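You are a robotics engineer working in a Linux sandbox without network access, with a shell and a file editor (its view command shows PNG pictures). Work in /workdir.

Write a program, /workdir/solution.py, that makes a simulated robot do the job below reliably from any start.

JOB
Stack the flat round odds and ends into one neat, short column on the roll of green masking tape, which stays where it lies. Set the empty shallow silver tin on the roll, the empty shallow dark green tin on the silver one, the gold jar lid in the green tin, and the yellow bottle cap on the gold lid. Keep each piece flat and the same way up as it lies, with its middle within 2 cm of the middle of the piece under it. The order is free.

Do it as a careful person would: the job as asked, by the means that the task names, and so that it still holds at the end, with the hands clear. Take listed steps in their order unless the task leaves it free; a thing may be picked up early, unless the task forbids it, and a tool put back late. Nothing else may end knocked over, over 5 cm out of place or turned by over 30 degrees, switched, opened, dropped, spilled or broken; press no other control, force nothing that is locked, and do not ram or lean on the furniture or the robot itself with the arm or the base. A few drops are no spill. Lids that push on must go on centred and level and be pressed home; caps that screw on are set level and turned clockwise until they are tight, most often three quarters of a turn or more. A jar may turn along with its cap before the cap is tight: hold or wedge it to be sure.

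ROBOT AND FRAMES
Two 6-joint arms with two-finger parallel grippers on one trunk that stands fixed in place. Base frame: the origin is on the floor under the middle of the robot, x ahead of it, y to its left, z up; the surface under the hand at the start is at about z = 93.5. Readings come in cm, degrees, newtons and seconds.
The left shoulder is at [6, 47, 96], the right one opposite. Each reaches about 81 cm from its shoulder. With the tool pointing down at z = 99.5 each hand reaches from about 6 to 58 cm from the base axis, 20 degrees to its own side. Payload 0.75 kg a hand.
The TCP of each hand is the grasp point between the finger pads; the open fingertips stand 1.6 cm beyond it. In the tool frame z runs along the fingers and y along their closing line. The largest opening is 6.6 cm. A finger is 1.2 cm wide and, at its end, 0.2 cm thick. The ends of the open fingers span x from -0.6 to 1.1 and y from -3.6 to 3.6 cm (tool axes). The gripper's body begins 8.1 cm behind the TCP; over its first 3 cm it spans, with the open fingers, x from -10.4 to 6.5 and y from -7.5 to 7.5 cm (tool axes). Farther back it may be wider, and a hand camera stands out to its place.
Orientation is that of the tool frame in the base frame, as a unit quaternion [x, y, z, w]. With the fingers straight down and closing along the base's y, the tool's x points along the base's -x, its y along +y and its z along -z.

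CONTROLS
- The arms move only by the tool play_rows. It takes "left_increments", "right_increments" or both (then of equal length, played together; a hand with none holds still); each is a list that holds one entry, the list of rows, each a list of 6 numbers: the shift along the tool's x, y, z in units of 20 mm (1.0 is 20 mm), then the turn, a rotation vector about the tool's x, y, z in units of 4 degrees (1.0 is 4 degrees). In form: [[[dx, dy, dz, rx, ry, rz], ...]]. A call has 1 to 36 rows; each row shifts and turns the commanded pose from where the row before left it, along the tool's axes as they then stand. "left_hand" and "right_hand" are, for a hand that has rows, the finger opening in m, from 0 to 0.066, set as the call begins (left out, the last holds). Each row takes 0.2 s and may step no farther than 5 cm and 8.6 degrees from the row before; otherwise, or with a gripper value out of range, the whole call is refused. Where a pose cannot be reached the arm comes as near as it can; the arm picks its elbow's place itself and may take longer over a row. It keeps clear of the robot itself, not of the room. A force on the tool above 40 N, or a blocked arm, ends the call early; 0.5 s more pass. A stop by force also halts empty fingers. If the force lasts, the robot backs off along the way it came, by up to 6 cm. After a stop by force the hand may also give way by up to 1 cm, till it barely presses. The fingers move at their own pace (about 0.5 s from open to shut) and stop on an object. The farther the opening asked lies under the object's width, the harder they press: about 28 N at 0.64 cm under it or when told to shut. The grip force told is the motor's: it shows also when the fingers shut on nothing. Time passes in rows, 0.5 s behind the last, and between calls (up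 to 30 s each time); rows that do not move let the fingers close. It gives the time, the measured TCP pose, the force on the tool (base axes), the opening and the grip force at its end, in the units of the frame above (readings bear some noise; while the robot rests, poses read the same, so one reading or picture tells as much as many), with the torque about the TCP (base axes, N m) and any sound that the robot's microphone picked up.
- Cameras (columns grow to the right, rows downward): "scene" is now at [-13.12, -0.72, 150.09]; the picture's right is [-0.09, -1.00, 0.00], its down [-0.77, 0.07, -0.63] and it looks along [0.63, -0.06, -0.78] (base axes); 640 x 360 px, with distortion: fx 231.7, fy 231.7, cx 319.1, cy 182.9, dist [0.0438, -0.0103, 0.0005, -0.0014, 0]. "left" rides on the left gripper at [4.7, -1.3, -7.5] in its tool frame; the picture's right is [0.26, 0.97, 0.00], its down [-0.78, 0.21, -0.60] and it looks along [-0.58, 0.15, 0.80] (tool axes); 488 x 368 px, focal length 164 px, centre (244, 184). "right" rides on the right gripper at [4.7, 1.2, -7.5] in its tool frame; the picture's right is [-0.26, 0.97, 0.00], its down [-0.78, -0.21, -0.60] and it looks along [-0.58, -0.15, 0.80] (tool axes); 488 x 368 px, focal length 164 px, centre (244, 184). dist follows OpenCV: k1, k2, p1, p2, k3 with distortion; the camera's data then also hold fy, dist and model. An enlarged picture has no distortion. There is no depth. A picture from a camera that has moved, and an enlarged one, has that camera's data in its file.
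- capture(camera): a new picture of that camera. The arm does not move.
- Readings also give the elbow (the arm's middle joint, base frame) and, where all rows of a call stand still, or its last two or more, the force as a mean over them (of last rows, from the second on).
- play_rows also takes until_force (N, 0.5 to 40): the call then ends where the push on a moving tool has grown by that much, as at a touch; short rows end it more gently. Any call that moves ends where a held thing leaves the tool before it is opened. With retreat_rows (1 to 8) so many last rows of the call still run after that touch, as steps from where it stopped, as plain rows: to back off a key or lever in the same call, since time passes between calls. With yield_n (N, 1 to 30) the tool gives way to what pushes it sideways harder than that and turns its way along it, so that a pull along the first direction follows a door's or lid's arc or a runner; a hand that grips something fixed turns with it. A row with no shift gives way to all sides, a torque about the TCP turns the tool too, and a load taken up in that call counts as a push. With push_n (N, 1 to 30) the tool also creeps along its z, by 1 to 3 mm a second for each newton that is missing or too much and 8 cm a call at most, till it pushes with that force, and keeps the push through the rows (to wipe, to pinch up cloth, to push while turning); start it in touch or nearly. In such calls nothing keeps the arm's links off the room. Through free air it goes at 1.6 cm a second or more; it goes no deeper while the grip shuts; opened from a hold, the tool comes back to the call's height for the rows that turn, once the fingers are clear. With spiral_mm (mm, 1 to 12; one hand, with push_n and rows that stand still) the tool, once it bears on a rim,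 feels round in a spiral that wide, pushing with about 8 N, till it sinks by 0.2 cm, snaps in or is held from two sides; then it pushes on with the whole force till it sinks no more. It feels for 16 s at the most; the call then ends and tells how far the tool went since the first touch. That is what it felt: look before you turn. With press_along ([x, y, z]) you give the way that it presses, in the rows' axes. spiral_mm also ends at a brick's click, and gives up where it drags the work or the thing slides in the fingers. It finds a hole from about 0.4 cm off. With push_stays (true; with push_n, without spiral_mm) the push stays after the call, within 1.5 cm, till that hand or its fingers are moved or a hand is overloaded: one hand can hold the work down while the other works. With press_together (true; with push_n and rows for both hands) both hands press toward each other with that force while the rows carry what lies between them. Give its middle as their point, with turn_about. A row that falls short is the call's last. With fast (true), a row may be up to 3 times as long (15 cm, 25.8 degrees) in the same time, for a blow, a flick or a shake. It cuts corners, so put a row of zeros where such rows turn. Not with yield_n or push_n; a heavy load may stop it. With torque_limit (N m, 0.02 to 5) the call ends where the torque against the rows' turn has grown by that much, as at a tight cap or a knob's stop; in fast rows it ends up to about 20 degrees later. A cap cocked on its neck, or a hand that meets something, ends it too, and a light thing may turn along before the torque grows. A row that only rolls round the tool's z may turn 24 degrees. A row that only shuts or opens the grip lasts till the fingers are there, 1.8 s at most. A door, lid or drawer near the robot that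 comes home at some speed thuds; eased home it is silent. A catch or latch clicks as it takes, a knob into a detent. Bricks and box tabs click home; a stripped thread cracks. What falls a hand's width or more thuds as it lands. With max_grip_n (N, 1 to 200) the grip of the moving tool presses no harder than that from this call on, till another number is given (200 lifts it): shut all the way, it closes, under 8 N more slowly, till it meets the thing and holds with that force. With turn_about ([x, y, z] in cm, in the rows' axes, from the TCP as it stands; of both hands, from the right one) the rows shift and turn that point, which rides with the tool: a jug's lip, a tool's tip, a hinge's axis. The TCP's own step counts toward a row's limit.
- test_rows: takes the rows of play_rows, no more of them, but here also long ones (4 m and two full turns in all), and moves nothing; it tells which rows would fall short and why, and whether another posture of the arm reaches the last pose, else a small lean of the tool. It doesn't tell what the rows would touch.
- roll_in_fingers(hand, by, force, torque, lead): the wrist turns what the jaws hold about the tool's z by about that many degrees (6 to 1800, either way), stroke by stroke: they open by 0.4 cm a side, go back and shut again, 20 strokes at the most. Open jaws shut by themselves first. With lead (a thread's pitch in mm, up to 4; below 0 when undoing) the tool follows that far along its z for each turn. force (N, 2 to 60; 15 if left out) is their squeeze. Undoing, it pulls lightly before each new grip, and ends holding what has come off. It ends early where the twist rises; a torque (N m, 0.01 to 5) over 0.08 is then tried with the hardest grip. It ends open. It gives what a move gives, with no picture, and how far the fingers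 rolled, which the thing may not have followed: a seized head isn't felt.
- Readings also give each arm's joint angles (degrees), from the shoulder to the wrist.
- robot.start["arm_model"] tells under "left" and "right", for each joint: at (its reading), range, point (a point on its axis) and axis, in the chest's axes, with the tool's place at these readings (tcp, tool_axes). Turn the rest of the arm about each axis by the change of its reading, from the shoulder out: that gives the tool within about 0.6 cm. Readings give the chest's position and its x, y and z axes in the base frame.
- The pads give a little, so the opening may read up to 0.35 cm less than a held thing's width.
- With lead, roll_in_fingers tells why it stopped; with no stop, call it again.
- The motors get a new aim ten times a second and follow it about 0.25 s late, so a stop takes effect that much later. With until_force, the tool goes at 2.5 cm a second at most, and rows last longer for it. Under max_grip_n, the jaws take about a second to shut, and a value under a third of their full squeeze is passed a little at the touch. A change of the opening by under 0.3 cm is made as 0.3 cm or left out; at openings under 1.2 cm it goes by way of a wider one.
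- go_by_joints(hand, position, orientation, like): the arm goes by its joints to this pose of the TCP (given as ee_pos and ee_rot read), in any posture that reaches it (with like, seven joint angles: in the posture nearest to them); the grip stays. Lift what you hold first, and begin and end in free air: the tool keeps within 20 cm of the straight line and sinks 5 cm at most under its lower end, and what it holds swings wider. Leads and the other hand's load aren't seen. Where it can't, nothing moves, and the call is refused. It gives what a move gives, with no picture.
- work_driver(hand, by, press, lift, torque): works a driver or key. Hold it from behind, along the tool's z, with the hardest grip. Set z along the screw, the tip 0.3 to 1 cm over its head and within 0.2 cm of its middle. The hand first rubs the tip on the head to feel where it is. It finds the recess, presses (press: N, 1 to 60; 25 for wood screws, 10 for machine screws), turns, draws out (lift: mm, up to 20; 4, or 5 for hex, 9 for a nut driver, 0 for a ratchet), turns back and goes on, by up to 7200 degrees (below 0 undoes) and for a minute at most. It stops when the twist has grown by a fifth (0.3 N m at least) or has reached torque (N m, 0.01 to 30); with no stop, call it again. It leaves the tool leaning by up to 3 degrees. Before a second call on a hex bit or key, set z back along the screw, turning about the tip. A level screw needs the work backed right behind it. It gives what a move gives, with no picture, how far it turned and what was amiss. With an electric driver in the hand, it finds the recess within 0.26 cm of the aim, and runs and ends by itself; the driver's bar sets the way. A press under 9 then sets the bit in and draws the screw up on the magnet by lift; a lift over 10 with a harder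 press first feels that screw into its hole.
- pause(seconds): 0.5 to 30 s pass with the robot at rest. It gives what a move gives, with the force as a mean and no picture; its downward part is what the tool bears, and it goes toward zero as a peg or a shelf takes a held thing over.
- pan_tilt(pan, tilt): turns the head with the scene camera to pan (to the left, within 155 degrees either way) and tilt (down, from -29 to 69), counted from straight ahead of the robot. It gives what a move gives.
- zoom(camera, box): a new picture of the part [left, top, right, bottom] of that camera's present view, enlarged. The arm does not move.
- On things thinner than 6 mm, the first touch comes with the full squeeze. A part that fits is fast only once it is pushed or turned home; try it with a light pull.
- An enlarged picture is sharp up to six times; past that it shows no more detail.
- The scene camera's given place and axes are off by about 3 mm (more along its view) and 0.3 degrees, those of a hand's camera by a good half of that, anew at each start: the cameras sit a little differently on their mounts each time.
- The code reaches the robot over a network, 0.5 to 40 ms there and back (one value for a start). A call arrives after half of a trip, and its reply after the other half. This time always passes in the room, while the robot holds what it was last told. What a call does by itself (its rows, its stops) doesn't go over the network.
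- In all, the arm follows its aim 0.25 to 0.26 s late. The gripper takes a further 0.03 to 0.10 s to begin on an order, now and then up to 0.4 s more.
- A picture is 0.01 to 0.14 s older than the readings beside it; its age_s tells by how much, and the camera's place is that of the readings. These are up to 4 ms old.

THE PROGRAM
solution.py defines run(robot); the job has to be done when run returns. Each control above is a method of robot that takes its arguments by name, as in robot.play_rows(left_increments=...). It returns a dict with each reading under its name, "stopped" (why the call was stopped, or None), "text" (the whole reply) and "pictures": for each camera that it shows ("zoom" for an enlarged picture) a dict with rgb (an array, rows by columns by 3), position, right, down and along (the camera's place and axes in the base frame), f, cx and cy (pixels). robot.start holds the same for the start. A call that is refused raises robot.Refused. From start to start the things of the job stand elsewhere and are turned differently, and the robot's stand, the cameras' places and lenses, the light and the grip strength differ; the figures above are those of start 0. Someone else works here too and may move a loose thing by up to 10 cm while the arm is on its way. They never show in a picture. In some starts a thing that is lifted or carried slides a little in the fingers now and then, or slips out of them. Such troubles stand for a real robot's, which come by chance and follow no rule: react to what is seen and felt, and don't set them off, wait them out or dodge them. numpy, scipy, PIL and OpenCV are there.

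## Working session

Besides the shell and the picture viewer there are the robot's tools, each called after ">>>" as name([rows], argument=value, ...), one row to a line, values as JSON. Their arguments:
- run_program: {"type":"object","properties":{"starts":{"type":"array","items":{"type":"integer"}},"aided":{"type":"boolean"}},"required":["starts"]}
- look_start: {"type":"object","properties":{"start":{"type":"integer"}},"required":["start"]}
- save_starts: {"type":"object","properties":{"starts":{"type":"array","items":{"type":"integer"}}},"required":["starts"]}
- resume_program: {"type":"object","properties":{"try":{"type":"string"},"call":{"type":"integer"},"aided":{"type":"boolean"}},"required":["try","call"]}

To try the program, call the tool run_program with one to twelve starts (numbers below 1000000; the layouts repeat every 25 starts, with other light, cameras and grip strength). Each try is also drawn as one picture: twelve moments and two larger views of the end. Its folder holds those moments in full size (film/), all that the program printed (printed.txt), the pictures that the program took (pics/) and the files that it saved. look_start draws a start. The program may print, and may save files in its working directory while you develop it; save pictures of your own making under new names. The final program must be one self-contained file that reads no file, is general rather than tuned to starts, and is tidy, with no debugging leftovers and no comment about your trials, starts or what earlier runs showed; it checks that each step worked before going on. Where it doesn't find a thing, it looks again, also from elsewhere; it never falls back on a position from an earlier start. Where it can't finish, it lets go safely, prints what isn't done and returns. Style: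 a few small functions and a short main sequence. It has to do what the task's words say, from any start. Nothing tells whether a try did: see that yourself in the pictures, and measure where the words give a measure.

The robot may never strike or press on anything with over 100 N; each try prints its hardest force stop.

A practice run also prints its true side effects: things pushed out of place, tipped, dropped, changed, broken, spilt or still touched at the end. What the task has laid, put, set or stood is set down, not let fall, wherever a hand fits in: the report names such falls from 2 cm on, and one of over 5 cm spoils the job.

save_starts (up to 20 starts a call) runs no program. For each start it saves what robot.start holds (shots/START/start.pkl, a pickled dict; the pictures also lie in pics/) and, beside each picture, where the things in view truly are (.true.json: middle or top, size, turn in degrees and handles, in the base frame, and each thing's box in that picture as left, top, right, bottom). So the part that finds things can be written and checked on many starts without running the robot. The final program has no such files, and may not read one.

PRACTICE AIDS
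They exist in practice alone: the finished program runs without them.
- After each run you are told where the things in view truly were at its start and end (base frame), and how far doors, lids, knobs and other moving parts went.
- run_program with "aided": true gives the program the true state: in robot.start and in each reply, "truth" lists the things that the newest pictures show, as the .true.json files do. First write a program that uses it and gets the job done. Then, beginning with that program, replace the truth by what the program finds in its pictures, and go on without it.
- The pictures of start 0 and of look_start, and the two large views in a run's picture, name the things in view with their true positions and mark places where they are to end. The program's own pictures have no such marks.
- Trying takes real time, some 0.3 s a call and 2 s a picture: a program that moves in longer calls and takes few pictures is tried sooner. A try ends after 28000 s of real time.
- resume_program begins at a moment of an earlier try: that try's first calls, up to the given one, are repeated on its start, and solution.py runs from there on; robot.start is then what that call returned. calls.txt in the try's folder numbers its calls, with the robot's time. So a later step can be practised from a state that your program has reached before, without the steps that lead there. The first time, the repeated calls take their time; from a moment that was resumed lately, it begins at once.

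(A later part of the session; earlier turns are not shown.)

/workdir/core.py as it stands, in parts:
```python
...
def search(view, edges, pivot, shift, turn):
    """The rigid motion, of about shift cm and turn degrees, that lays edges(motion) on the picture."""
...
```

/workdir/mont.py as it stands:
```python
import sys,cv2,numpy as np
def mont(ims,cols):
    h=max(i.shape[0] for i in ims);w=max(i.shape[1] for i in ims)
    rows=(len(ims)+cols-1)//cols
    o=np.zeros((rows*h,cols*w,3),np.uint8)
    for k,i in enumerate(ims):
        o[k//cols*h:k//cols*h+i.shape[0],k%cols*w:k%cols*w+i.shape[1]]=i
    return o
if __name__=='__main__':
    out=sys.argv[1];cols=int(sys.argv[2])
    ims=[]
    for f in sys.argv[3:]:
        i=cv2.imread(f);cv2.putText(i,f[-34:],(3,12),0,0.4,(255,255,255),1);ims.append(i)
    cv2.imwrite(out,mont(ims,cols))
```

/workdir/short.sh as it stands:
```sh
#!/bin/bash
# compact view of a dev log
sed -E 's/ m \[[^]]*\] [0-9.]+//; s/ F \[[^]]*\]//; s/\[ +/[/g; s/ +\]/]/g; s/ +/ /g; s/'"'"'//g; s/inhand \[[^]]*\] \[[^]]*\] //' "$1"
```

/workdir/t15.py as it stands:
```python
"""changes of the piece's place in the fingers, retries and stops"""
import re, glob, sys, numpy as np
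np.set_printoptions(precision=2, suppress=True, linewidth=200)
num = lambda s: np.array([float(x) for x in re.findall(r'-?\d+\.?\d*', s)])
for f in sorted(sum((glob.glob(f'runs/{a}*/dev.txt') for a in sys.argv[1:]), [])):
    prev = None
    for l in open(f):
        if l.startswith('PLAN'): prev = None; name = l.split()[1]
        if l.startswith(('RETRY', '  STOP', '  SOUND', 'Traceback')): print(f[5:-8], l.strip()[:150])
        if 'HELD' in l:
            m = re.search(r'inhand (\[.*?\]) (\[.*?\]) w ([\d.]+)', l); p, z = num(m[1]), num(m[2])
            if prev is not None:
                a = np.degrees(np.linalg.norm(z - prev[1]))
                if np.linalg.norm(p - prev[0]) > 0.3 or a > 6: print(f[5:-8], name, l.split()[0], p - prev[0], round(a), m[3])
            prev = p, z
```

>>> run_program(starts=[100,131,162,193,224,255,286,317,348,379,410,441])

```text
start 100: the program ran to its end; ended at 206 s after 148 calls; force stops 0; side effects: none; picture: runs/015_start100/film.png
truly, at the start (base frame, cm): tin of key leads middle [39.4, 30.5, 94.5], turned 86.0 degrees; masking tape middle [47.0, 5.0, 94.7], turned -90.0 degrees; green tin middle [34.0, -17.5, 94.5], turned -65.0 degrees; lid middle [38.0, 13.0, 94.2], turned -90.0 degrees; lid middle [38.0, -3.0, 94.1], turned -90.0 degrees; loose bare key middle [55.5, -12.3, 97.3], turned -90.0 degrees; kitchen scale tare button middle [58.4, 27.5, 95.4], slid to -0.0 (shut 0.0, open 0.2); mixing cup middle [62.0, 16.0, 97.8], turned -90.0 degrees; loose bare key middle [58.8, -12.3, 97.3], turned -90.0 degrees; key cradle middle [58.8, -13.5, 95.1], turned -90.0 degrees; loose bare key middle [62.1, -12.3, 97.3], turned -90.0 degrees; glue pot switch middle [66.4, -1.7, 98.2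], turned to -14.0 degrees (shut -14.0, open 14.0); kitchen scale middle [67.0, 33.0, 94.4], turned -90.0 degrees
truly, at the end (base frame, cm): tin of key leads middle [47.1, 5.1, 97.0], turned 56.0 degrees; masking tape middle [47.0, 5.0, 94.7], turned -90.0 degrees; green tin middle [47.2, 5.3, 99.0], turned -77.0 degrees; lid middle [47.2, 5.2, 99.1], turned -93.0 degrees; lid middle [47.4, 5.2, 100.5], turned -88.0 degrees; polishing rag middle [41.2, 59.5, 93.8], its own corners [[30.1, 68.2, 93.8], [32.8, 48.5, 94.1], [52.3, 51.1, 93.9], [49.9, 70.5, 93.8]], 100% lying open; sanding block middle [60.0, 53.0, 95.0], turned -10.0 degrees; white keytop middle [65.0, -48.5, 95.6], turned -90.0 degrees; white keytop middle [65.0, -45.0, 95.6], turned -90.0 degrees; white keytop middle [65.0, -52.0, 95.6], turned -90.0 degrees; white keytop middle [65.0, -55.5, 95.6], turned -90.0 degrees; white keytop middle [65.0, -59.0, 95.6], turned -90.0 degrees; white keytop middle [65.0, -62.5, 95.6], turned -90.0 degrees; keytop rack middle [64.7, -59.0, 95.0], turned -90.0 degrees; white keytop middle [65.0, -66.0, 95.6], turned -90.0 degrees
truly, parts that move: kitchen scale tare button slides from 0 (shut) to 2 (open) mm: -0 at the start, -0 to -0 on the way, -0 at the end; glue pot switch turns from -14 (shut) to 14 (open) degrees: -14 at the start, -14 to -14 on the way, -14 at the end
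The column is complete.

start 131: the program ran to its end; ended at 212 s after 154 calls; force stops 0; side effects: none; picture: runs/015_start131/film.png
truly, at the start (base frame, cm): tin of key leads middle [47.8, 21.6, 94.5], turned -49.0 degrees; masking tape middle [52.0, 0.0, 94.7], turned -90.0 degrees; green tin middle [48.1, -26.5, 94.5], turned -47.0 degrees; lid middle [43.0, 8.0, 94.2], turned -90.0 degrees; lid middle [43.0, -8.0, 94.1], turned -90.0 degrees; polishing rag middle [46.2, 54.5, 93.8], its own corners [[35.1, 63.2, 93.8], [37.8, 43.5, 94.1], [57.3, 46.1, 93.9], [54.9, 65.5, 93.8]], 100% lying open; loose bare key middle [60.5, -17.3, 97.3], turned -90.0 degrees; loose bare key middle [63.8, -17.3, 97.3], turned -90.0 degrees; key cradle middle [63.8, -18.5, 95.1], turned -90.0 degrees; sanding block middle [65.0, 48.0, 95.0], turned -10.0 degrees; loose bare key middle [67.1, -17.3, 97.3], turned -90.0 degrees; safety goggles middle [75.6, 91.0, 99.7], turned -70.0 degrees
truly, at the end (base frame, cm): tin of key leads middle [52.0, 0.1, 97.0], turned -59.0 degrees; masking tape middle [52.0, 0.0, 94.7], turned -90.0 degrees; green tin middle [52.7, -0.1, 99.0], turned -31.0 degrees; lid middle [52.5, 0.1, 99.1], turned -74.0 degrees; lid middle [52.4, 0.1, 100.5], turned -107.0 degrees; polishing rag middle [46.2, 54.5, 93.8], its own corners [[35.1, 63.2, 93.8], [37.8, 43.5, 94.1], [57.3, 46.1, 93.9], [54.9, 65.5, 93.8]], 100% lying open; sanding block middle [65.0, 48.0, 95.0], turned -10.0 degrees; white keytop middle [70.0, -50.0, 95.6], turned -90.0 degrees; white keytop middle [70.0, -53.5, 95.6], turned -90.0 degrees; white keytop middle [70.0, -57.0, 95.6], turned -90.0 degrees
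truly, parts that move: kitchen scale tare button slides from 0 (shut) to 2 (open) mm: -0 at the start, -0 to -0 on the way, -0 at the end; glue pot switch turns from -14 (shut) to 14 (open) degrees: -14 at the start, -14 to -14 on the way, -14 at the end
The column is complete.

start 162: the program ran to its end; ended at 203 s after 155 calls; force stops 0; side effects: none; picture: runs/015_start162/film.png
truly, at the start (base frame, cm): tin of key leads middle [49.0, 30.1, 94.5], turned -83.0 degrees; masking tape middle [47.0, 15.0, 94.7], turned -90.0 degrees; green tin middle [37.6, -13.0, 94.5], turned 20.0 degrees; lid middle [38.0, 23.0, 94.2], turned -90.0 degrees; lid middle [38.0, 7.0, 94.1], turned -90.0 degrees; loose bare key middle [55.5, -2.3, 97.3], turned -90.0 degrees; kitchen scale tare button middle [58.4, 37.5, 95.4], slid to -0.0 (shut 0.0, open 0.2); mixing cup middle [62.0, 26.0, 97.8], turned -90.0 degrees; loose bare key middle [58.8, -2.3, 97.3], turned -90.0 degrees; key cradle middle [58.8, -3.5, 95.1], turned -90.0 degrees; loose bare key middle [62.1, -2.3, 97.3], turned -90.0 degrees; glue pot switch middle [66.4, 8.3, 98.2], turned to -14.0 degrees (shut -14.0, open 14.0); kitchen scale middle [67.0, 43.0, 94.4], turned -90.0 degrees
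truly, at the end (base frame, cm): tin of key leads middle [46.9, 14.9, 97.0], turned -99.0 degrees; masking tape middle [47.0, 15.0, 94.7], turned -90.0 degrees; green tin middle [46.8, 14.1, 99.0], turned 32.0 degrees; lid middle [46.9, 14.1, 99.1], turned -93.0 degrees; lid middle [47.0, 13.9, 100.5], turned -85.0 degrees; polishing rag middle [41.2, 69.5, 93.8], its own corners [[30.1, 78.2, 93.8], [32.8, 58.5, 94.1], [52.3, 61.1, 93.9], [50.0, 80.4, 93.8]], 100% lying open; white keytop middle [65.0, -45.5, 95.6], turned -90.0 degrees; white keytop middle [65.0, -49.0, 95.6], turned -90.0 degrees; white keytop middle [65.0, -42.0, 95.6], turned -90.0 degrees; white keytop middle [65.0, -52.5, 95.6], turned -90.0 degrees; white keytop middle [65.0, -38.5, 95.6], turned -90.0 degrees; white keytop middle [65.0, -56.0, 95.6], turned -90.0 degrees; sanding block middle [60.0, 63.0, 95.0], turned -10.0 degrees; white keytop middle [65.0, -35.0, 95.6], turned -90.0 degrees; white keytop middle [65.0, -59.5, 95.6], turned -90.0 degrees; keytop rack middle [64.7, -49.0, 95.0], turned -90.0 degrees
truly, parts that move: kitchen scale tare button slides from 0 (shut) to 2 (open) mm: -0 at the start, -0 to -0 on the way, -0 at the end; glue pot switch turns from -14 (shut) to 14 (open) degrees: -14 at the start, -14 to -14 on the way, -14 at the end
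The column is complete.

start 193: the program ran to its end; ended at 204 s after 153 calls; force stops 0; side effects: none; picture: runs/015_start193/film.png
truly, at the start (base frame, cm): tin of key leads middle [44.5, 45.6, 94.5], turned -28.0 degrees; masking tape middle [47.0, 15.0, 94.7], turned -90.0 degrees; green tin middle [42.8, -10.6, 94.5], turned 23.0 degrees; lid middle [38.0, 23.0, 94.2], turned -90.0 degrees; lid middle [38.0, 7.0, 94.1], turned -90.0 degrees; kitchen scale tare button middle [58.4, 37.5, 95.4], slid to -0.0 (shut 0.0, open 0.2); mixing cup middle [62.0, 26.0, 97.8], turned -90.0 degrees; white keytop middle [65.0, -45.5, 95.6], turned -90.0 degrees; white keytop middle [65.0, -49.0, 95.6], turned -90.0 degrees; white keytop middle [65.0, -42.0, 95.6], turned -90.0 degrees; white keytop middle [65.0, -52.5, 95.6], turned -90.0 degrees; kitchen scale middle [67.0, 43.0, 94.4], turned -90.0 degrees; white keytop middle [65.0, -38.5, 95.6], turned -90.0 degrees; glue pot switch middle [66.4, 8.3, 98.2], turned to -14.0 degrees (shut -14.0, open 14.0); white keytop middle [65.0, -56.0, 95.6], turned -90.0 degrees; loose bare key middle [55.5, -2.3, 97.3], turned -90.0 degrees
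truly, at the end (base frame, cm): tin of key leads middle [47.1, 15.3, 97.0], turned -64.0 degrees; masking tape middle [47.0, 15.0, 94.7], turned -90.0 degrees; green tin middle [47.6, 15.8, 99.0], turned 47.0 degrees; lid middle [47.7, 15.8, 99.1], turned -89.0 degrees; lid middle [47.7, 15.7, 100.5], turned -76.0 degrees; polishing rag middle [41.2, 69.5, 93.8], its own corners [[30.1, 78.2, 93.8], [32.8, 58.5, 94.1], [52.3, 61.1, 93.9], [49.9, 80.5, 93.8]], 100% lying open; white keytop middle [65.0, -45.5, 95.6], turned -90.0 degrees; white keytop middle [65.0, -49.0, 95.6], turned -90.0 degrees; white keytop middle [65.0, -42.0, 95.6], turned -90.0 degrees; white keytop middle [65.0, -52.5, 95.6], turned -90.0 degrees; white keytop middle [65.0, -38.5, 95.6], turned -90.0 degrees; white keytop middle [65.0, -56.0, 95.6], turned -90.0 degrees; sanding block middle [60.0, 63.0, 95.0], turned -10.0 degrees; white keytop middle [65.0, -59.5, 95.6], turned -90.0 degrees; white keytop middle [65.0, -35.0, 95.6], turned -90.0 degrees; keytop rack middle [64.7, -49.0, 95.0], turned -90.0 degrees
truly, parts that move: kitchen scale tare button slides from 0 (shut) to 2 (open) mm: -0 at the start, -0 to -0 on the way, -0 at the end; glue pot switch turns from -14 (shut) to 14 (open) degrees: -14 at the start, -14 to -14 on the way, -14 at the end
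The column is complete.

start 224: the program ran to its end; ended at 198 s after 147 calls; force stops 0; side effects: none; picture: runs/015_start224/film.png
truly, at the start (base frame, cm): tin of key leads middle [34.6, 28.7, 94.5], turned 62.0 degrees; masking tape middle [42.0, 0.0, 94.7], turned -90.0 degrees; green tin middle [32.6, -27.5, 94.5], turned -10.0 degrees; lid middle [33.0, 8.0, 94.2], turned -90.0 degrees; lid middle [33.0, -8.0, 94.1], turned -90.0 degrees; loose bare key middle [50.5, -17.3, 97.3], turned -90.0 degrees; loose bare key middle [53.8, -17.3, 97.3], turned -90.0 degrees; mixing cup middle [57.0, 11.0, 97.8], turned -90.0 degrees; key cradle middle [53.8, -18.5, 95.1], turned -90.0 degrees; kitchen scale tare button middle [53.4, 22.5, 95.4], slid to -0.0 (shut 0.0, open 0.2); loose bare key middle [57.1, -17.3, 97.3], turned -90.0 degrees; glue pot switch middle [61.4, -6.7, 98.2], turned to -14.0 degrees (shut -14.0, open 14.0); kitchen scale middle [62.0, 28.0, 94.4], turned -90.0 degrees; jar of glue pearls middle [68.4, 8.4, 98.9], turned 25.0 degrees
truly, at the end (base frame, cm): tin of key leads middle [42.0, -0.1, 97.0], turned 35.0 degrees; masking tape middle [42.0, 0.0, 94.7], turned -90.0 degrees; green tin middle [42.0, -0.1, 99.0], turned 10.0 degrees; lid middle [41.9, -0.1, 99.1], turned -88.0 degrees; lid middle [42.1, 0.0, 100.5], turned -92.0 degrees; polishing rag middle [36.2, 54.5, 93.8], its own corners [[25.1, 63.2, 93.8], [27.8, 43.5, 94.1], [47.3, 46.1, 93.9], [45.0, 65.4, 93.8]], 100% lying open; sanding block middle [55.0, 48.0, 95.0], turned -10.0 degrees; white keytop middle [60.0, -50.0, 95.6], turned -90.0 degrees; white keytop middle [60.0, -53.5, 95.6], turned -90.0 degrees; white keytop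 middle [60.0, -57.0, 95.6], turned -90.0 degrees; white keytop middle [60.0, -60.5, 95.6], turned -90.0 degrees; white keytop middle [60.0, -64.0, 95.6], turned -90.0 degrees; white keytop middle [60.0, -67.5, 95.6], turned -90.0 degrees; loose bare key middle [50.5, -17.3, 97.3], turned -90.0 degrees; keytop rack middle [59.7, -64.0, 95.0], turned -90.0 degrees; loose bare key middle [53.8, -17.3, 97.3], turned -90.0 degrees
truly, parts that move: kitchen scale tare button slides from 0 (shut) to 2 (open) mm: -0 at the start, -0 to -0 on the way, -0 at the end; glue pot switch turns from -14 (shut) to 14 (open) degrees: -14 at the start, -14 to -14 on the way, -14 at the end; jacket thermometer needle turns from 0 (shut) to 270 (open) degrees: 0 at the start, 0 to 0 on the way, 0 at the end
The column is complete.

start 255: the program ran to its end; ended at 193 s after 145 calls; force stops 0; side effects: none; picture: runs/015_start255/film.png
truly, at the start (base frame, cm): tin of key leads middle [34.3, 42.6, 94.5], turned 32.0 degrees; masking tape middle [42.0, 15.0, 94.7], turned -90.0 degrees; green tin middle [30.8, -3.6, 94.5], turned 99.0 degrees; lid middle [33.0, 23.0, 94.2], turned -90.0 degrees; lid middle [33.0, 7.0, 94.1], turned -90.0 degrees; kitchen scale tare button middle [53.4, 37.5, 95.4], slid to -0.0 (shut 0.0, open 0.2); white keytop middle [60.0, -45.5, 95.6], turned -90.0 degrees; white keytop middle [60.0, -49.0, 95.6], turned -90.0 degrees; mixing cup middle [57.0, 26.0, 97.8], turned -90.0 degrees; white keytop middle [60.0, -42.0, 95.6], turned -90.0 degrees; white keytop middle [60.0, -52.5, 95.6], turned -90.0 degrees; white keytop middle [60.0, -38.5, 95.6], turned -90.0 degrees; white keytop middle [60.0, -56.0, 95.6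], turned -90.0 degrees; white keytop middle [60.0, -35.0, 95.6], turned -90.0 degrees; white keytop middle [60.0, -59.5, 95.6], turned -90.0 degrees; keytop rack middle [59.7, -49.0, 95.0], turned -90.0 degrees
truly, at the end (base frame, cm): tin of key leads middle [42.0, 15.0, 97.0], turned -1.0 degrees; masking tape middle [42.0, 15.0, 94.7], turned -90.0 degrees; green tin middle [42.0, 14.8, 99.0], turned 117.0 degrees; lid middle [41.9, 14.8, 99.1], turned -91.0 degrees; lid middle [42.1, 14.8, 100.5], turned -78.0 degrees; polishing rag middle [36.2, 69.5, 93.8], its own corners [[25.1, 78.2, 93.8], [27.8, 58.5, 94.1], [47.3, 61.1, 93.9], [44.9, 80.5, 93.8]], 100% lying open; white keytop middle [60.0, -45.5, 95.6], turned -90.0 degrees; white keytop middle [60.0, -49.0, 95.6], turned -90.0 degrees; white keytop middle [60.0, -42.0, 95.6], turned -90.0 degrees; white keytop middle [60.0, -52.5, 95.6], turned -90.0 degrees; white keytop middle [60.0, -38.5, 95.6], turned -90.0 degrees; white keytop middle [60.0, -56.0, 95.6], turned -90.0 degrees; sanding block middle [55.0, 63.0, 95.0], turned -10.0 degrees; white keytop middle [60.0, -35.0, 95.6], turned -90.0 degrees; white keytop middle [60.0, -59.5, 95.6], turned -90.0 degrees; keytop rack middle [59.7, -49.0, 95.0], turned -90.0 degrees
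truly, parts that move: kitchen scale tare button slides from 0 (shut) to 2 (open) mm: -0 at the start, -0 to -0 on the way, -0 at the end; glue pot switch turns from -14 (shut) to 14 (open) degrees: -14 at the start, -14 to -14 on the way, -14 at the end
The column is complete.

start 286: the program ran to its end; ended at 199 s after 146 calls; force stops 0; side effects: none; picture: runs/015_start286/film.png
truly, at the start (base frame, cm): tin of key leads middle [33.4, 19.1, 94.5], turned -1.0 degrees; masking tape middle [42.0, 0.0, 94.7], turned -90.0 degrees; green tin middle [39.1, -28.9, 94.5], turned 128.0 degrees; lid middle [33.0, 8.0, 94.2], turned -90.0 degrees; lid middle [33.0, -8.0, 94.1], turned -90.0 degrees; loose bare key middle [50.5, -17.3, 97.3], turned -90.0 degrees; loose bare key middle [53.8, -17.3, 97.3], turned -90.0 degrees; mixing cup middle [57.0, 11.0, 97.8], turned -90.0 degrees; kitchen scale tare button middle [53.4, 22.5, 95.4], slid to -0.0 (shut 0.0, open 0.2); key cradle middle [53.8, -18.5, 95.1], turned -90.0 degrees; loose bare key middle [57.1, -17.3, 97.3], turned -90.0 degrees; glue pot switch middle [61.4, -6.7, 98.2], turned to -14.0 degrees (shut -14.0, open 14.0); kitchen scale middle [62.0, 28.0, 94.4], turned -90.0 degrees; jar of glue pearls middle [68.4, 11.3, 98.9], turned -121.0 degrees
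truly, at the end (base frame, cm): tin of key leads middle [42.2, -0.1, 97.0], turned -4.0 degrees; masking tape middle [42.0, 0.0, 94.7], turned -90.0 degrees; green tin middle [41.7, 0.3, 99.0], turned 151.0 degrees; lid middle [41.6, 0.2, 99.1], turned -87.0 degrees; lid middle [41.9, 0.1, 100.5], turned -93.0 degrees; polishing rag middle [36.2, 54.5, 93.8], its own corners [[25.1, 63.2, 93.8], [27.8, 43.5, 94.1], [47.3, 46.1, 93.9], [45.0, 65.4, 93.8]], 100% lying open; sanding block middle [55.0, 48.0, 95.0], turned -10.0 degrees; white keytop middle [60.0, -50.0, 95.6], turned -90.0 degrees; white keytop middle [60.0, -53.5, 95.6], turned -90.0 degrees; white keytop middle [60.0, -57.0, 95.6], turned -90.0 degrees; white keytop middle [60.0, -60.5, 95.6], turned -90.0 degrees; white keytop middle [60.0, -64.0, 95.6], turned -90.0 degrees; white keytop middle [60.0, -67.5, 95.6], turned -90.0 degrees; loose bare key middle [50.5, -17.3, 97.3], turned -90.0 degrees; kitchen scale tare button middle [53.4, 22.5, 95.4], slid to -0.0 (shut 0.0, open 0.2); keytop rack middle [59.7, -64.0, 95.0], turned -90.0 degrees
truly, parts that move: kitchen scale tare button slides from 0 (shut) to 2 (open) mm: -0 at the start, -0 to -0 on the way, -0 at the end; glue pot switch turns from -14 (shut) to 14 (open) degrees: -14 at the start, -14 to -14 on the way, -14 at the end
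The column is complete.

start 317: the program ran to its end; ended at 193 s after 147 calls; force stops 0; side effects: none; picture: runs/015_start317/film.png
truly, at the start (base frame, cm): tin of key leads middle [35.4, 43.6, 94.5], turned -136.0 degrees; masking tape middle [47.0, 20.0, 94.7], turned -90.0 degrees; green tin middle [32.9, 2.7, 94.5], turned -94.0 degrees; lid middle [38.0, 28.0, 94.2], turned -90.0 degrees; lid middle [38.0, 12.0, 94.1], turned -90.0 degrees; white keytop middle [65.0, -47.5, 95.6], turned -90.0 degrees; white keytop middle [65.0, -44.0, 95.6], turned -90.0 degrees; white keytop middle [65.0, -51.0, 95.6], turned -90.0 degrees; white keytop middle [65.0, -40.5, 95.6], turned -90.0 degrees; white keytop middle [65.0, -54.5, 95.6], turned -90.0 degrees; white keytop middle [65.0, -37.0, 95.6], turned -90.0 degrees; white keytop middle [65.0, -58.0, 95.6], turned -90.0 degrees; white keytop middle [65.0, -33.5, 95.6], turned -90.0 degrees; keytop rack middle [64.7, -44.0, 95.0], turned -90.0 degrees; white keytop middle [65.0, -30.0, 95.6], turned -90.0 degrees; mixing cup middle [62.0, 31.0, 97.8], turned -90.0 degrees
truly, at the end (base frame, cm): tin of key leads middle [47.4, 20.0, 97.0], turned -162.0 degrees; masking tape middle [47.0, 20.0, 94.7], turned -90.0 degrees; green tin middle [47.2, 19.6, 99.0], turned -67.0 degrees; lid middle [47.1, 19.4, 99.1], turned -92.0 degrees; lid middle [47.3, 19.6, 100.5], turned -78.0 degrees; polishing rag middle [41.2, 74.5, 93.8], its own corners [[30.1, 83.2, 93.8], [32.8, 63.5, 94.1], [52.3, 66.1, 93.9], [49.9, 85.5, 93.8]], 100% lying open; white keytop middle [65.0, -47.5, 95.6], turned -90.0 degrees; white keytop middle [65.0, -44.0, 95.6], turned -90.0 degrees; white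 keytop middle [65.0, -51.0, 95.6], turned -90.0 degrees; white keytop middle [65.0, -40.5, 95.6], turned -90.0 degrees; white keytop middle [65.0, -54.5, 95.6], turned -90.0 degrees; mixing cup middle [62.0, 31.0, 97.8], turned -90.0 degrees; white keytop middle [65.0, -37.0, 95.6], turned -90.0 degrees; white keytop middle [65.0, -58.0, 95.6], turned -90.0 degrees; white keytop middle [65.0, -33.5, 95.6], turned -90.0 degrees; keytop rack middle [64.7, -44.0, 95.0], turned -90.0 degrees
truly, parts that move: kitchen scale tare button slides from 0 (shut) to 2 (open) mm: -0 at the start, -0 to -0 on the way, -0 at the end; glue pot switch turns from -14 (shut) to 14 (open) degrees: -14 at the start, -14 to -14 on the way, -14 at the end
The column is complete.

start 348: the program ran to its end; ended at 197 s after 144 calls; force stops 0; side effects: none; picture: runs/015_start348/film.png
truly, at the start (base frame, cm): tin of key leads middle [33.7, 37.0, 94.5], turned -178.0 degrees; masking tape middle [47.0, 20.0, 94.7], turned -90.0 degrees; green tin middle [46.3, -5.9, 94.5], turned -104.0 degrees; lid middle [38.0, 28.0, 94.2], turned -90.0 degrees; lid middle [38.0, 12.0, 94.1], turned -90.0 degrees; mixing cup middle [62.0, 31.0, 97.8], turned -90.0 degrees; white keytop middle [65.0, -47.5, 95.6], turned -90.0 degrees; white keytop middle [65.0, -44.0, 95.6], turned -90.0 degrees; white keytop middle [65.0, -51.0, 95.6], turned -90.0 degrees; white keytop middle [65.0, -40.5, 95.6], turned -90.0 degrees; white keytop middle [65.0, -54.5, 95.6], turned -90.0 degrees; white keytop middle [65.0, -37.0, 95.6], turned -90.0 degrees; white keytop middle [65.0, -58.0, 95.6], turned -90.0 degrees; white keytop middle [65.0, -33.5, 95.6], turned -90.0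 degrees; keytop rack middle [64.7, -44.0, 95.0], turned -90.0 degrees; white keytop middle [65.0, -30.0, 95.6], turned -90.0 degrees
truly, at the end (base frame, cm): tin of key leads middle [47.2, 20.0, 97.0], turned 158.0 degrees; masking tape middle [47.0, 20.0, 94.7], turned -90.0 degrees; green tin middle [47.5, 20.2, 99.0], turned -73.0 degrees; lid middle [47.3, 19.9, 99.1], turned -91.0 degrees; lid middle [47.6, 19.8, 100.5], turned -75.0 degrees; polishing rag middle [41.2, 74.5, 93.8], its own corners [[30.1, 83.2, 93.8], [32.8, 63.5, 94.1], [52.3, 66.1, 93.9], [49.9, 85.5, 93.8]], 100% lying open; white keytop middle [65.0, -47.5, 95.6], turned -90.0 degrees; white keytop middle [65.0, -44.0, 95.6], turned -90.0 degrees; white keytop middle [65.0, -51.0, 95.6], turned -90.0 degrees; white keytop middle [65.0, -40.5, 95.6], turned -90.0 degrees; white keytop middle [65.0, -54.5, 95.6], turned -90.0 degrees; white keytop middle [65.0, -37.0, 95.6], turned -90.0 degrees; mixing cup middle [62.0, 31.0, 97.8], turned -90.0 degrees; white keytop middle [65.0, -58.0, 95.6], turned -90.0 degrees; white keytop middle [65.0, -33.5, 95.6], turned -90.0 degrees; keytop rack middle [64.7, -44.0, 95.0], turned -90.0 degrees
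truly, parts that move: kitchen scale tare button slides from 0 (shut) to 2 (open) mm: -0 at the start, -0 to -0 on the way, -0 at the end; glue pot switch turns from -14 (shut) to 14 (open) degrees: -14 at the start, -14 to -14 on the way, -14 at the end
The column is complete.

start 379: the program ran to its end; ended at 203 s after 148 calls; force stops 0; side effects: none; picture: runs/015_start379/film.png
truly, at the start (base frame, cm): tin of key leads middle [44.5, 18.9, 94.5], turned 81.0 degrees; masking tape middle [42.0, 0.0, 94.7], turned -90.0 degrees; green tin middle [27.1, -18.5, 94.5], turned 85.0 degrees; lid middle [33.0, 8.0, 94.2], turned -90.0 degrees; lid middle [33.0, -8.0, 94.1], turned -90.0 degrees; polishing rag middle [36.2, 54.5, 93.8], its own corners [[25.1, 63.2, 93.8], [27.8, 43.5, 94.1], [47.3, 46.1, 93.9], [45.0, 65.4, 93.8]], 100% lying open; loose bare key middle [50.5, -17.3, 97.3], turned -90.0 degrees; loose bare key middle [53.8, -17.3, 97.3], turned -90.0 degrees; key cradle middle [53.8, -18.5, 95.1], turned -90.0 degrees; loose bare key middle [57.1, -17.3, 97.3], turned -90.0 degrees; glue pot switch middle [61.4, -6.7, 98.2], turned to -14.0 degrees (shut -14.0, open 14.0); sanding block middle [55.0, 48.0, 95.0], turned -10.0 degrees; safety goggles middle [65.6, 91.0, 99.7], turned -70.0 degrees; mixing cup middle [57.0, 11.0, 97.8], turned -90.0 degrees; electric glue pot middle [70.7, -5.0, 99.7], turned -90.0 degrees
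truly, at the end (base frame, cm): tin of key leads middle [42.1, -0.1, 97.0], turned 66.0 degrees; masking tape middle [42.0, 0.0, 94.7], turned -90.0 degrees; green tin middle [41.5, 0.9, 99.0], turned 86.0 degrees; lid middle [41.6, 0.8, 99.1], turned -85.0 degrees; lid middle [41.9, 0.7, 100.5], turned -90.0 degrees; polishing rag middle [36.2, 54.5, 93.8], its own corners [[25.1, 63.2, 93.8], [27.8, 43.5, 94.1], [47.3, 46.1, 93.9], [45.0, 65.4, 93.8]], 100% lying open; sanding block middle [55.0, 48.0, 95.0], turned -10.0 degrees; white keytop middle [60.0, -50.0, 95.6], turned -90.0 degrees; white keytop middle [60.0, -53.5, 95.6], turned -90.0 degrees; white keytop middle [60.0, -57.0, 95.6], turned -90.0 degrees; white keytop middle [60.0, -60.5, 95.6], turned -90.0 degrees; white keytop middle [60.0, -64.0, 95.6], turned -90.0 degrees; white keytop middle [60.0, -67.5, 95.6], turned -90.0 degrees; loose bare key middle [50.5, -17.3, 97.3], turned -90.0 degrees; keytop rack middle [59.7, -64.0, 95.0], turned -90.0 degrees; white keytop middle [60.0, -71.0, 95.6], turned -90.0 degrees
truly, parts that move: glue pot switch turns from -14 (shut) to 14 (open) degrees: -14 at the start, -14 to -14 on the way, -14 at the end; kitchen scale tare button slides from 0 (shut) to 2 (open) mm: -0 at the start, -0 to -0 on the way, -0 at the end
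The column is complete.

start 410: the program ran to its end; ended at 206 s after 150 calls; force stops 0; side effects: none; picture: runs/015_start410/film.png
truly, at the start (base frame, cm): tin of key leads middle [48.8, 23.5, 94.5], turned 87.0 degrees; masking tape middle [47.0, 5.0, 94.7], turned -90.0 degrees; green tin middle [44.0, -25.0, 94.5], turned 79.0 degrees; lid middle [38.0, 13.0, 94.2], turned -90.0 degrees; lid middle [38.0, -3.0, 94.1], turned -90.0 degrees; polishing rag middle [41.2, 59.5, 93.8], its own corners [[30.1, 68.2, 93.8], [32.8, 48.5, 94.1], [52.3, 51.1, 93.9], [49.9, 70.5, 93.8]], 100% lying open; loose bare key middle [55.5, -12.3, 97.3], turned -90.0 degrees; loose bare key middle [58.8, -12.3, 97.3], turned -90.0 degrees; key cradle middle [58.8, -13.5, 95.1], turned -90.0 degrees; loose bare key middle [62.1, -12.3, 97.3], turned -90.0 degrees; sanding block middle [60.0, 53.0, 95.0], turned -10.0 degrees; glue pot switch middle [66.4, -1.7, 98.2], turned to -14.0 degrees (shut -14.0, open 14.0); safety goggles middle [70.6, 96.0, 99.7], turned -70.0 degrees; mixing cup middle [62.0, 16.0, 97.8], turned -90.0 degrees
truly, at the end (base frame, cm): tin of key leads middle [46.4, 4.5, 97.0], turned 73.0 degrees; masking tape middle [47.0, 5.0, 94.7], turned -90.0 degrees; green tin middle [46.8, 4.3, 99.0], turned 107.0 degrees; lid middle [46.8, 4.0, 99.1], turned -89.0 degrees; lid middle [47.1, 4.1, 100.5], turned -91.0 degrees; polishing rag middle [41.2, 59.5, 93.8], its own corners [[30.1, 68.2, 93.8], [32.8, 48.5, 94.1], [52.3, 51.1, 93.9], [49.9, 70.5, 93.8]], 100% lying open; sanding block middle [60.0, 53.0, 95.0], turned -10.0 degrees; white keytop middle [65.0, -48.5, 95.6], turned -90.0 degrees; white keytop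 middle [65.0, -45.0, 95.6], turned -90.0 degrees; white keytop middle [65.0, -52.0, 95.6], turned -90.0 degrees; white keytop middle [65.0, -55.5, 95.6], turned -90.0 degrees; white keytop middle [65.0, -59.0, 95.6], turned -90.0 degrees; white keytop middle [65.0, -62.5, 95.6], turned -90.0 degrees; keytop rack middle [64.7, -59.0, 95.0], turned -90.0 degrees; white keytop middle [65.0, -66.0, 95.6], turned -90.0 degrees
truly, parts that move: glue pot switch turns from -14 (shut) to 14 (open) degrees: -14 at the start, -14 to -14 on the way, -14 at the end; kitchen scale tare button slides from 0 (shut) to 2 (open) mm: -0 at the start, -0 to -0 on the way, -0 at the end; jacket thermometer needle turns from 0 (shut) to 270 (open) degrees: 0 at the start, 0 to 0 on the way, 0 at the end; liner thermometer needle turns from 0 (shut) to 270 (open) degrees: 0 at the start, 0 to 0 on the way, 0 at the end
The column is complete.

start 441: the program ran to its end; ended at 197 s after 146 calls; force stops 0; side effects: none; picture: runs/015_start441/film.png
truly, at the start (base frame, cm): tin of key leads middle [40.3, 32.2, 94.5], turned 61.0 degrees; masking tape middle [47.0, 5.0, 94.7], turned -90.0 degrees; green tin middle [34.5, -21.6, 94.5], turned 50.0 degrees; lid middle [38.0, 13.0, 94.2], turned -90.0 degrees; lid middle [38.0, -3.0, 94.1], turned -90.0 degrees; loose bare key middle [55.5, -12.3, 97.3], turned -90.0 degrees; kitchen scale tare button middle [58.4, 27.5, 95.4], slid to -0.0 (shut 0.0, open 0.2); mixing cup middle [62.0, 16.0, 97.8], turned -90.0 degrees; loose bare key middle [58.8, -12.3, 97.3], turned -90.0 degrees; key cradle middle [58.8, -13.5, 95.1], turned -90.0 degrees; loose bare key middle [62.1, -12.3, 97.3], turned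 -90.0 degrees; glue pot switch middle [66.4, -1.7, 98.2], turned to -14.0 degrees (shut -14.0, open 14.0); kitchen scale middle [67.0, 33.0, 94.4], turned -90.0 degrees
truly, at the end (base frame, cm): tin of key leads middle [46.9, 4.9, 97.0], turned 36.0 degrees; masking tape middle [47.0, 5.0, 94.7], turned -90.0 degrees; green tin middle [47.3, 6.1, 99.0], turned 56.0 degrees; lid middle [47.2, 6.1, 99.1], turned -89.0 degrees; lid middle [47.3, 5.7, 100.5], turned -89.0 degrees; polishing rag middle [41.2, 59.5, 93.8], its own corners [[30.1, 68.2, 93.8], [32.8, 48.5, 94.1], [52.3, 51.1, 93.9], [50.0, 70.4, 93.8]], 100% lying open; sanding block middle [60.0, 53.0, 95.0], turned -10.0 degrees; white keytop middle [65.0, -48.5, 95.6], turned -90.0 degrees; white keytop middle [65.0, -45.0, 95.6], turned -90.0 degrees; white keytop middle [65.0, -52.0, 95.6], turned -90.0 degrees; white keytop middle [65.0, -55.5, 95.6], turned -90.0 degrees; white keytop middle [65.0, -59.0, 95.6], turned -90.0 degrees; white keytop middle [65.0, -62.5, 95.6], turned -90.0 degrees; keytop rack middle [64.7, -59.0, 95.0], turned -90.0 degrees; white keytop middle [65.0, -66.0, 95.6], turned -90.0 degrees
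truly, parts that move: kitchen scale tare button slides from 0 (shut) to 2 (open) mm: -0 at the start, -0 to -0 on the way, -0 at the end; glue pot switch turns from -14 (shut) to 14 (open) degrees: -14 at the start, -14 to -14 on the way, -14 at the end
The column is complete.
```

```bash
cd /workdir && cat > t16.py <<'EOF'
"""offset of the green tin from the silver one at each survey"""
import re, glob, sys, numpy as np
np.set_printoptions(precision=2, suppress=True, linewidth=200)
num = lambda s: np.array([float(x) for x in re.findall(r'-?\d+\.?\d*', s)])
for f in sorted(sum((glob.glob(f'runs/{a}*/dev.txt') for a in sys.argv[1:]), [])):
    o = []
    for l in open(f):
        if l.startswith('PLAN'): m = re.match(r'PLAN (\w+) \w+ (\w+) .* put (\[.*?\]) (\[.*?\])', l); p = f"{m[2][0]}{num(m[4])[1]:.0f}"
        if l.startswith('survey') and int(l.split()[2]) >= 3:
            g = lambda n: num(l.split(n + ' [')[1])[:2]
            o.append(f"{p} {g('green') - g('silver')}")
    print(f[5:-8], ' | '.join(o))
EOF
python3 t16.py 015 013 012 011; python3 t15.py 015 013
```

```text
011_start1 l20 [ 0.1  -0.08] | l10 [ 0.1  -0.07] | l10 [0.32 0.31]
011_start10 r40 [0.35 0.18] | l25 [0.35 0.19] | l25 [0.39 0.18]
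011_start11 r25 [0.18 0.1 ] | l25 [0.09 0.1 ] | r25 [0.08 0.1 ]
011_start12 l40 [ 0.22 -0.2 ] | l10 [ 0.29 -0.16] | l10 [ 0.29 -0.14]
011_start13 r25 [0.2  0.06] | l25 [0.1  0.01] | r25 [-0.02  0.11]
011_start14 
011_start2 r40 [ 0.99 -0.09] | l25 [ 0.93 -0.04] | l25 [ 0.99 -0.06]
011_start5 l15 [ 0.11 -0.19] | l10 [ 0.15 -0.22] | l10 [ 0.16 -0.2 ]
012_start14 l40 [ 0.07 -0.31] | l10 [ 0.2  -0.36] | l10 [ 0.2  -0.34]
012_start15 r40 [0.55 0.03] | l40 [0.34 0.06] | l40 [0.67 0.23]
012_start16 r40 [0.34 0.5 ] | l25 [0.18 0.42] | l25 [0.12 0.55]
012_start18 l40 [ 0.31 -0.04] | l10 [0.31 0.01] | l15 [-0.01 -0.48]
012_start19 r25 [0.39 0.13] | l25 [0.4  0.11] | r25 [-0.34  0.31]
012_start20 r25 [0.07 0.09] | l25 [0.08 0.16] | r25 [-0.25  0.58]
013_start1021 r40 [0.43 0.02] | l25 [ 0.47 -0.02] | l25 [ 0.34 -0.06]
013_start2022 r25 [0.06 0.23] | l25 [0.3  0.15] | r25 [-0.17  0.61]
013_start3023 l35 [ 0.21 -0.03] | l10 [0.23 0.  ] | l10 [0.4  0.12]
013_start4024 r25 [0.34 0.01] | l25 [0.48 0.03] | r25 [-0.01  0.37]
013_start55506 r40 [0.7  0.07] | l40 [0.75 0.15] | r45 [0.48 0.5 ]
013_start77708 l45 [0.39 0.07] | l20 [0.38 0.14] | l20 [ 0.18 -0.25]
015_start100 r40 [0.4 0.1] | l25 [0.39 0.14] | l25 [0.3 0.2]
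015_start131 r40 [0.6  0.02] | l40 [ 0.68 -0.18] | r40 [ 0.63 -0.17]
015_start162 l40 [ 0.27 -0.89] | l10 [ 0.33 -0.91] | l15 [ 0.26 -0.91]
015_start193 l40 [0.51 0.5 ] | l10 [0.56 0.51] | l10 [0.59 0.6 ]
015_start224 r20 [0.34 0.17] | l25 [0.12 0.12] | r25 [0.06 0.03]
015_start255 l15 [ 0.11 -0.19] | l10 [ 0.13 -0.28] | l10 [ 0.   -0.19]
015_start286 r25 [0.28 0.14] | l25 [0.18 0.1 ] | r25 [-0.31  0.44]
015_start317 l10 [ 0.23 -0.07] | l10 [ 0.2  -0.11] | l10 [ 0.04 -0.32]
015_start348 l35 [0.42 0.2 ] | l10 [0.47 0.16] | l10 [0.45 0.16]
015_start379 r25 [-0.24  0.4 ] | l25 [-0.14  0.47] | r25 [-0.59  1.05]
015_start410 r40 [ 0.54 -0.02] | l25 [ 0.4 -0.1] | l25 [ 0.27 -0.3 ]
015_start441 r40 [0.18 0.31] | l25 [0.19 0.31] | l25 [0.51 1.17]
013_start1021 silver look#28 [0.03 0.16 0.26] 1 0.18
013_start4024 bottle look#132 [ 0.1   0.09 -0.28] 1 3.12
013_start55506 green look#66 [ 0.08  0.26 -0.23] 1 0.23
```

```bash
cd /workdir && ./short.sh runs/015_start441/dev.txt | sed -n '/PLAN green/,$p' | grep -v colour | awk '/HELD/{h=1} /PLAN/{h=0; print} h' | sed -E 's/ E \[[^]]*\] \[[^]]*\]//' | cut -c1-170
```

```text
PLAN green tin right cost 26 take [37.13 -24.9 95.99] [51.87 40.] put [49.51 1.49 100.49] [51.86 40.] goal [46.51 4.58 98.]
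 look#56 {lid: 0.21, green: 0.66} HELD [33.58 -22.36 95.95] tilt 1.9 w 0.24 true 
 travel#57 goal [49.64 1.92 101.94] err [-0.24 -0.47 2.98] lag [0.08 -0.12 -1.02] stretch 2.1
 look#59 {tape: 0.31, silver: 0.64, lid: 0.71, green: 0.67} HELD [45.64 4.15 102.79] tilt 3.5 w 0.24 true 
 nudge#60 [0.86 0.5 -3.4] -> err [-0.06 -0.03 -0.24] [1.13 -0.78 -0.11] lag [0.02 -0.2 -1.01]
 look#61 {tape: 0.58, silver: 0.67, lid: 0.69, green: 0.67} HELD [46.57 4.49 99.21] tilt 0.6 w 0.24 true 
 nudge#62 [-0.04 0.13 -0.71] -> err [0.08 0.03 0.12] [0.31 -0.22 0.11] lag [0.1 -0.17 -0.89]
 look#63 {tape: 0.58, silver: 0.65, lid: 0.65, green: 0.7} HELD [46.61 4.62 98.65] tilt 0.5 w 0.24 true 
 nudge#64 [-0.09 -0.03 -0.66] -> err [0.03 0.08 0.24] [0.29 -0.47 0.11] lag [0.13 -0.09 -0.65]
 ease#65 moved [-0.03 0. 0.01] lag [0.07 -0.17 -0.88]
 fingers#66 [1.84] -> 1.85 0.0 moved [-0.07 0. -0.09]
 travel#67 goal [49.58 2.11 102.93] err [-0.11 -0.13 0.53] lag [0.21 0.23 -3.52] stretch 1.4
 travel#68 goal [49.47 1.98 106.5] err [-0.95 -0.99 0.36] lag [0.32 0.42 -3.61] stretch 1.3
survey#74 stacked 3 wants jar lid askew tape [46.68 4.66 93.5] t0 0.76 silver [46.47 4.58 96.] t0 0.61 green [46.65 4.89 98.] t1 0.71 lid [37.68 12.67 93.5] t0 0.78 cap [
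PLAN jar lid left cost 5 take [37.51 12.86 96.19] [-47.28 25.] put [46.48 5.07 101.09] [-45.99 25.] goal [46.65 4.89 98.4]
 look#88 {tape: 0.72, silver: 0.45, green: 0.65, lid: 0.72} HELD [37.31 13.04 95.71] tilt 1.8 w 5.68 true 
 travel#89 goal [46.47 5. 104.14] err [-0.52 0.52 2.72] lag [-0.1 0.09 -0.82] stretch 3.5
 look#90 {tape: 0.82, silver: 0.48, green: 0.62, cap: 0.68, lid: 0.69} HELD [46.28 5.09 104.34] tilt 1.7 w 5.68 true 
 nudge#91 [0.45 -0.19 -3.03] -> err [-0.03 -0.11 0.49] [-0.13 -0.36 0.17] lag [-0.11 -0.03 -0.35]
 nudge#92 [0.03 0.11 -0.49] -> err [0.01 0.02 -0.15] [-0.02 0.22 0.14] lag [-0.1 -0.02 -0.5]
 look#93 {tape: 0.78, silver: 0.41, green: 0.56, cap: 0.66, lid: 0.66} HELD [46.62 5.08 101.16] tilt 0.6 w 5.68 true 
 nudge#94 [0.03 -0.21 -0.66] -> err [0.09 0.22 -0.] [-0.05 0.28 -0.09] lag [-0. 0.2 -0.49]
 nudge#95 [-0.09 -0.22 0.] -> err [-0.02 -0.06 -0.08] [-0.05 -0.1 -0.18] lag [-0.02 0.14 -0.57]
 look#96 {tape: 0.8, silver: 0.38, green: 0.58, cap: 0.65, lid: 0.66} HELD [46.77 4.75 100.3] tilt 2.6 w 5.68 true 
 nudge#97 [-0.02 0.07 -1.39] -> err [0.01 -0.16 0.06] [-0.88 -0.86 -0.1] lag [-0.01 -0.02 -0.51]
 look#98 {tape: 0.7, silver: 0.37, green: 0.63, cap: 0.62, lid: 0.74} HELD [46.68 4.71 99.02] tilt 1.2 w 5.68 true 
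 nudge#99 [0.01 0.15 -0.62] -> err [-0.16 0.03 0.04] [0.08 -0.01 -0.17] lag [-0.18 0.02 -0.47]
 nudge#100 [0.16 -0.03 -0.25] -> err [-0.13 0.01 0.25] [0.07 0.02 -0.03] lag [-0.31 0.03 -0.22]
 ease#101 moved [0.01 0.01 -0.] lag [-0. -0.01 -0.51]
 fingers#102 [6.18] -> 6.16 0.1 moved [0.02 0.02 -0.04]
 travel#103 goal [46.43 5.04 103.45] err [-0.19 0.23 0.43] lag [0.21 -0.16 -3.1] stretch 3.5
 travel#104 goal [46.24 5.27 106.5] err [-0.29 0.31 1.04] lag [0.24 -0.21 -2.47] stretch 2.2
survey#110 stacked 4 wants bottle cap askew tape [46.68 4.66 93.5] t0 0.75 silver [46.47 4.58 96.] t0 0.60 green [46.66 4.89 98.] t0 0.64 lid [46.63 4.82 98.4] t1 0.80 ca
PLAN bottle cap left cost 7 take [37.54 -3.09 95.64] [-47.75 25.] put [46.45 5. 102.04] [-46.06 25.] goal [46.63 4.82 99.9]
 look#126 {tape: 0.8, silver: 0.74, green: 0.28, lid: 0.23, cap: 0.74} HELD [37.53 -2.9 95.17] tilt 3.4 w 3.1 true 
 travel#127 goal [46.4 4.98 103.38] err [-0.28 0.1 0.77] lag [0.11 -0.3 -2.76] stretch 4.7
 look#129 {tape: 0.81, silver: 0.43, green: 0.61, lid: 0.72, cap: 0.63} HELD [46.32 5.04 102.41] tilt 2.1 w 3.1 true 
 nudge#130 [0.31 -0.15 -1.11] -> err [-0.02 -0.01 -0.01] [0.31 0.34 0.1] lag [-0.16 -0.07 -0.94]
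 look#131 {tape: 0.8, silver: 0.42, green: 0.56, lid: 0.66, cap: 0.68} HELD [46.58 4.89 101.3] tilt 1.1 w 3.1 true 
 nudge#132 [0.05 -0.03 -0.9] -> err [0.02 0. 0.55] [0.56 0.22 0.15] lag [-0.13 -0.07 -0.4]
 nudge#133 [-0.02 -0. -0.55] -> err [0.03 -0.1 -0.26] [0.16 0.5 0.15] lag [-0.1 -0.16 -0.67]
 look#134 {tape: 0.74, silver: 0.4, green: 0.57, lid: 0.72, cap: 0.68} HELD [46.83 4.63 100.06] tilt 1.2 w 3.1 true 
 nudge#135 [-0.17 0.2 -0.16] -> err [0.07 -0.03 0.17] [0.18 -0.25 -0.63] lag [-0.03 -0.2 -0.51]
 nudge#136 [-0.07 0.03 -0.25] -> err [0.09 -0.01 0.27] [-0.03 0.15 -0.1] lag [0.05 -0.21 -0.25]
 ease#137 moved [-0.11 0.15 0.03] lag [-0.21 -0.01 -0.64]
 fingers#138 [4.7] -> 4.69 0.1 moved [0.02 -0.02 0.03]
 travel#139 goal [46.39 5.09 104.32] err [-0.1 0.36 0.33] lag [0.34 -0.06 -3.19] stretch 4.5
 travel#140 goal [46.3 5.45 106.5] err [-0.3 0.23 0.34] lag [0.24 -0.28 -3.15] stretch 3.8
survey#146 stacked 5 wants None askew tape [46.68 4.66 93.5] t0 0.74 silver [46.47 4.57 96.] t0 0.64 green [46.98 5.74 98.] t0 0.64 lid [46.85 5.72 98.4] t0 0.73 cap [47.
cpu 14
```

```bash
cd /workdir && cat > t17.py <<'EOF'
"""fingertip height over the cap's foot at the last look, against the green tin's shift along the closing line"""
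import re, glob, sys, numpy as np
np.set_printoptions(precision=2, suppress=True, linewidth=200)
num = lambda s: np.array([float(x) for x in re.findall(r'-?\d+\.?\d*', s)])
rows = []
for f in sorted(sum((glob.glob(f'runs/{a}*/dev.txt') for a in sys.argv[1:]), [])):
    prev = None
    for l in open(f):
        if l.startswith('PLAN'): m = re.match(r'PLAN (\w+) \w+ (\w+) .* put (\[.*?\]) (\[.*?\])', l); name = m[1]; yaw, pitch = num(m[4])
        if 'HELD' in l: m = re.search(r'inhand (\[.*?\]) (\[.*?\]) w ([\d.]+)', l); p, z, w = num(m[1]), num(m[2]), float(m[3])
        if l.startswith('survey') and int(l.split()[2]) >= 3:
            g = lambda n: num(l.split(n + ' [')[1])[:2]
            d = g('green') - g('silver')
            if prev is not None and name == 'bottle':
                y = np.array([-np.sin(np.radians(yaw)), np.cos(np.radians(yaw))])
                h = [(np.array([0.8, s * w / 2, 1.6]) - p) @ z for s in (-1, 1)]
                rows.append((min(h), pitch, (d - prev) @ y, np.linalg.norm(d - prev)))
            prev = d
rows = np.array(sorted(rows)); print(rows.T)
EOF
python3 t17.py 011 012 013 015; python3 mont.py view/s.png 2 runs/010_start17/d021.jpg runs/010_start17/d023.jpg 2>/dev/null || ls runs/010_start17/d02*
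```

```text
[[-0.36 -0.19 -0.18 -0.16 -0.15 -0.13 -0.13 -0.13 -0.12 -0.12 -0.12 -0.11 -0.1  -0.1  -0.09 -0.08 -0.08 -0.07 -0.07 -0.05 -0.03 -0.03 -0.03 -0.02 -0.01  0.    0.01  0.01  0.03  0.11  0.17]
 [10.   10.   10.   25.   25.   20.   10.   10.   25.   25.   15.   10.   25.   15.   25.   25.   10.   10.   25.   25.   25.   10.   25.   25.   25.   25.   40.   45.   25.   25.   40.  ]
 [-0.01 -0.26  0.02  0.83 -0.23 -0.43 -0.02  0.09 -0.12  0.52 -0.04  0.02  0.16 -0.58  0.71  0.7   0.43  0.19  0.02  0.6   0.6   0.02  0.03  0.65  0.05  0.01  0.35  0.44 -0.02 -0.01  0.04]
 [ 0.02  0.26  0.02  0.92  0.24  0.44  0.16  0.09  0.14  0.53  0.07  0.02  0.16  0.59  0.73  0.77  0.44  0.21  0.04  0.6   0.6   0.02  0.06  0.66  0.14  0.01  0.37  0.44  0.11  0.11  0.05]]
```

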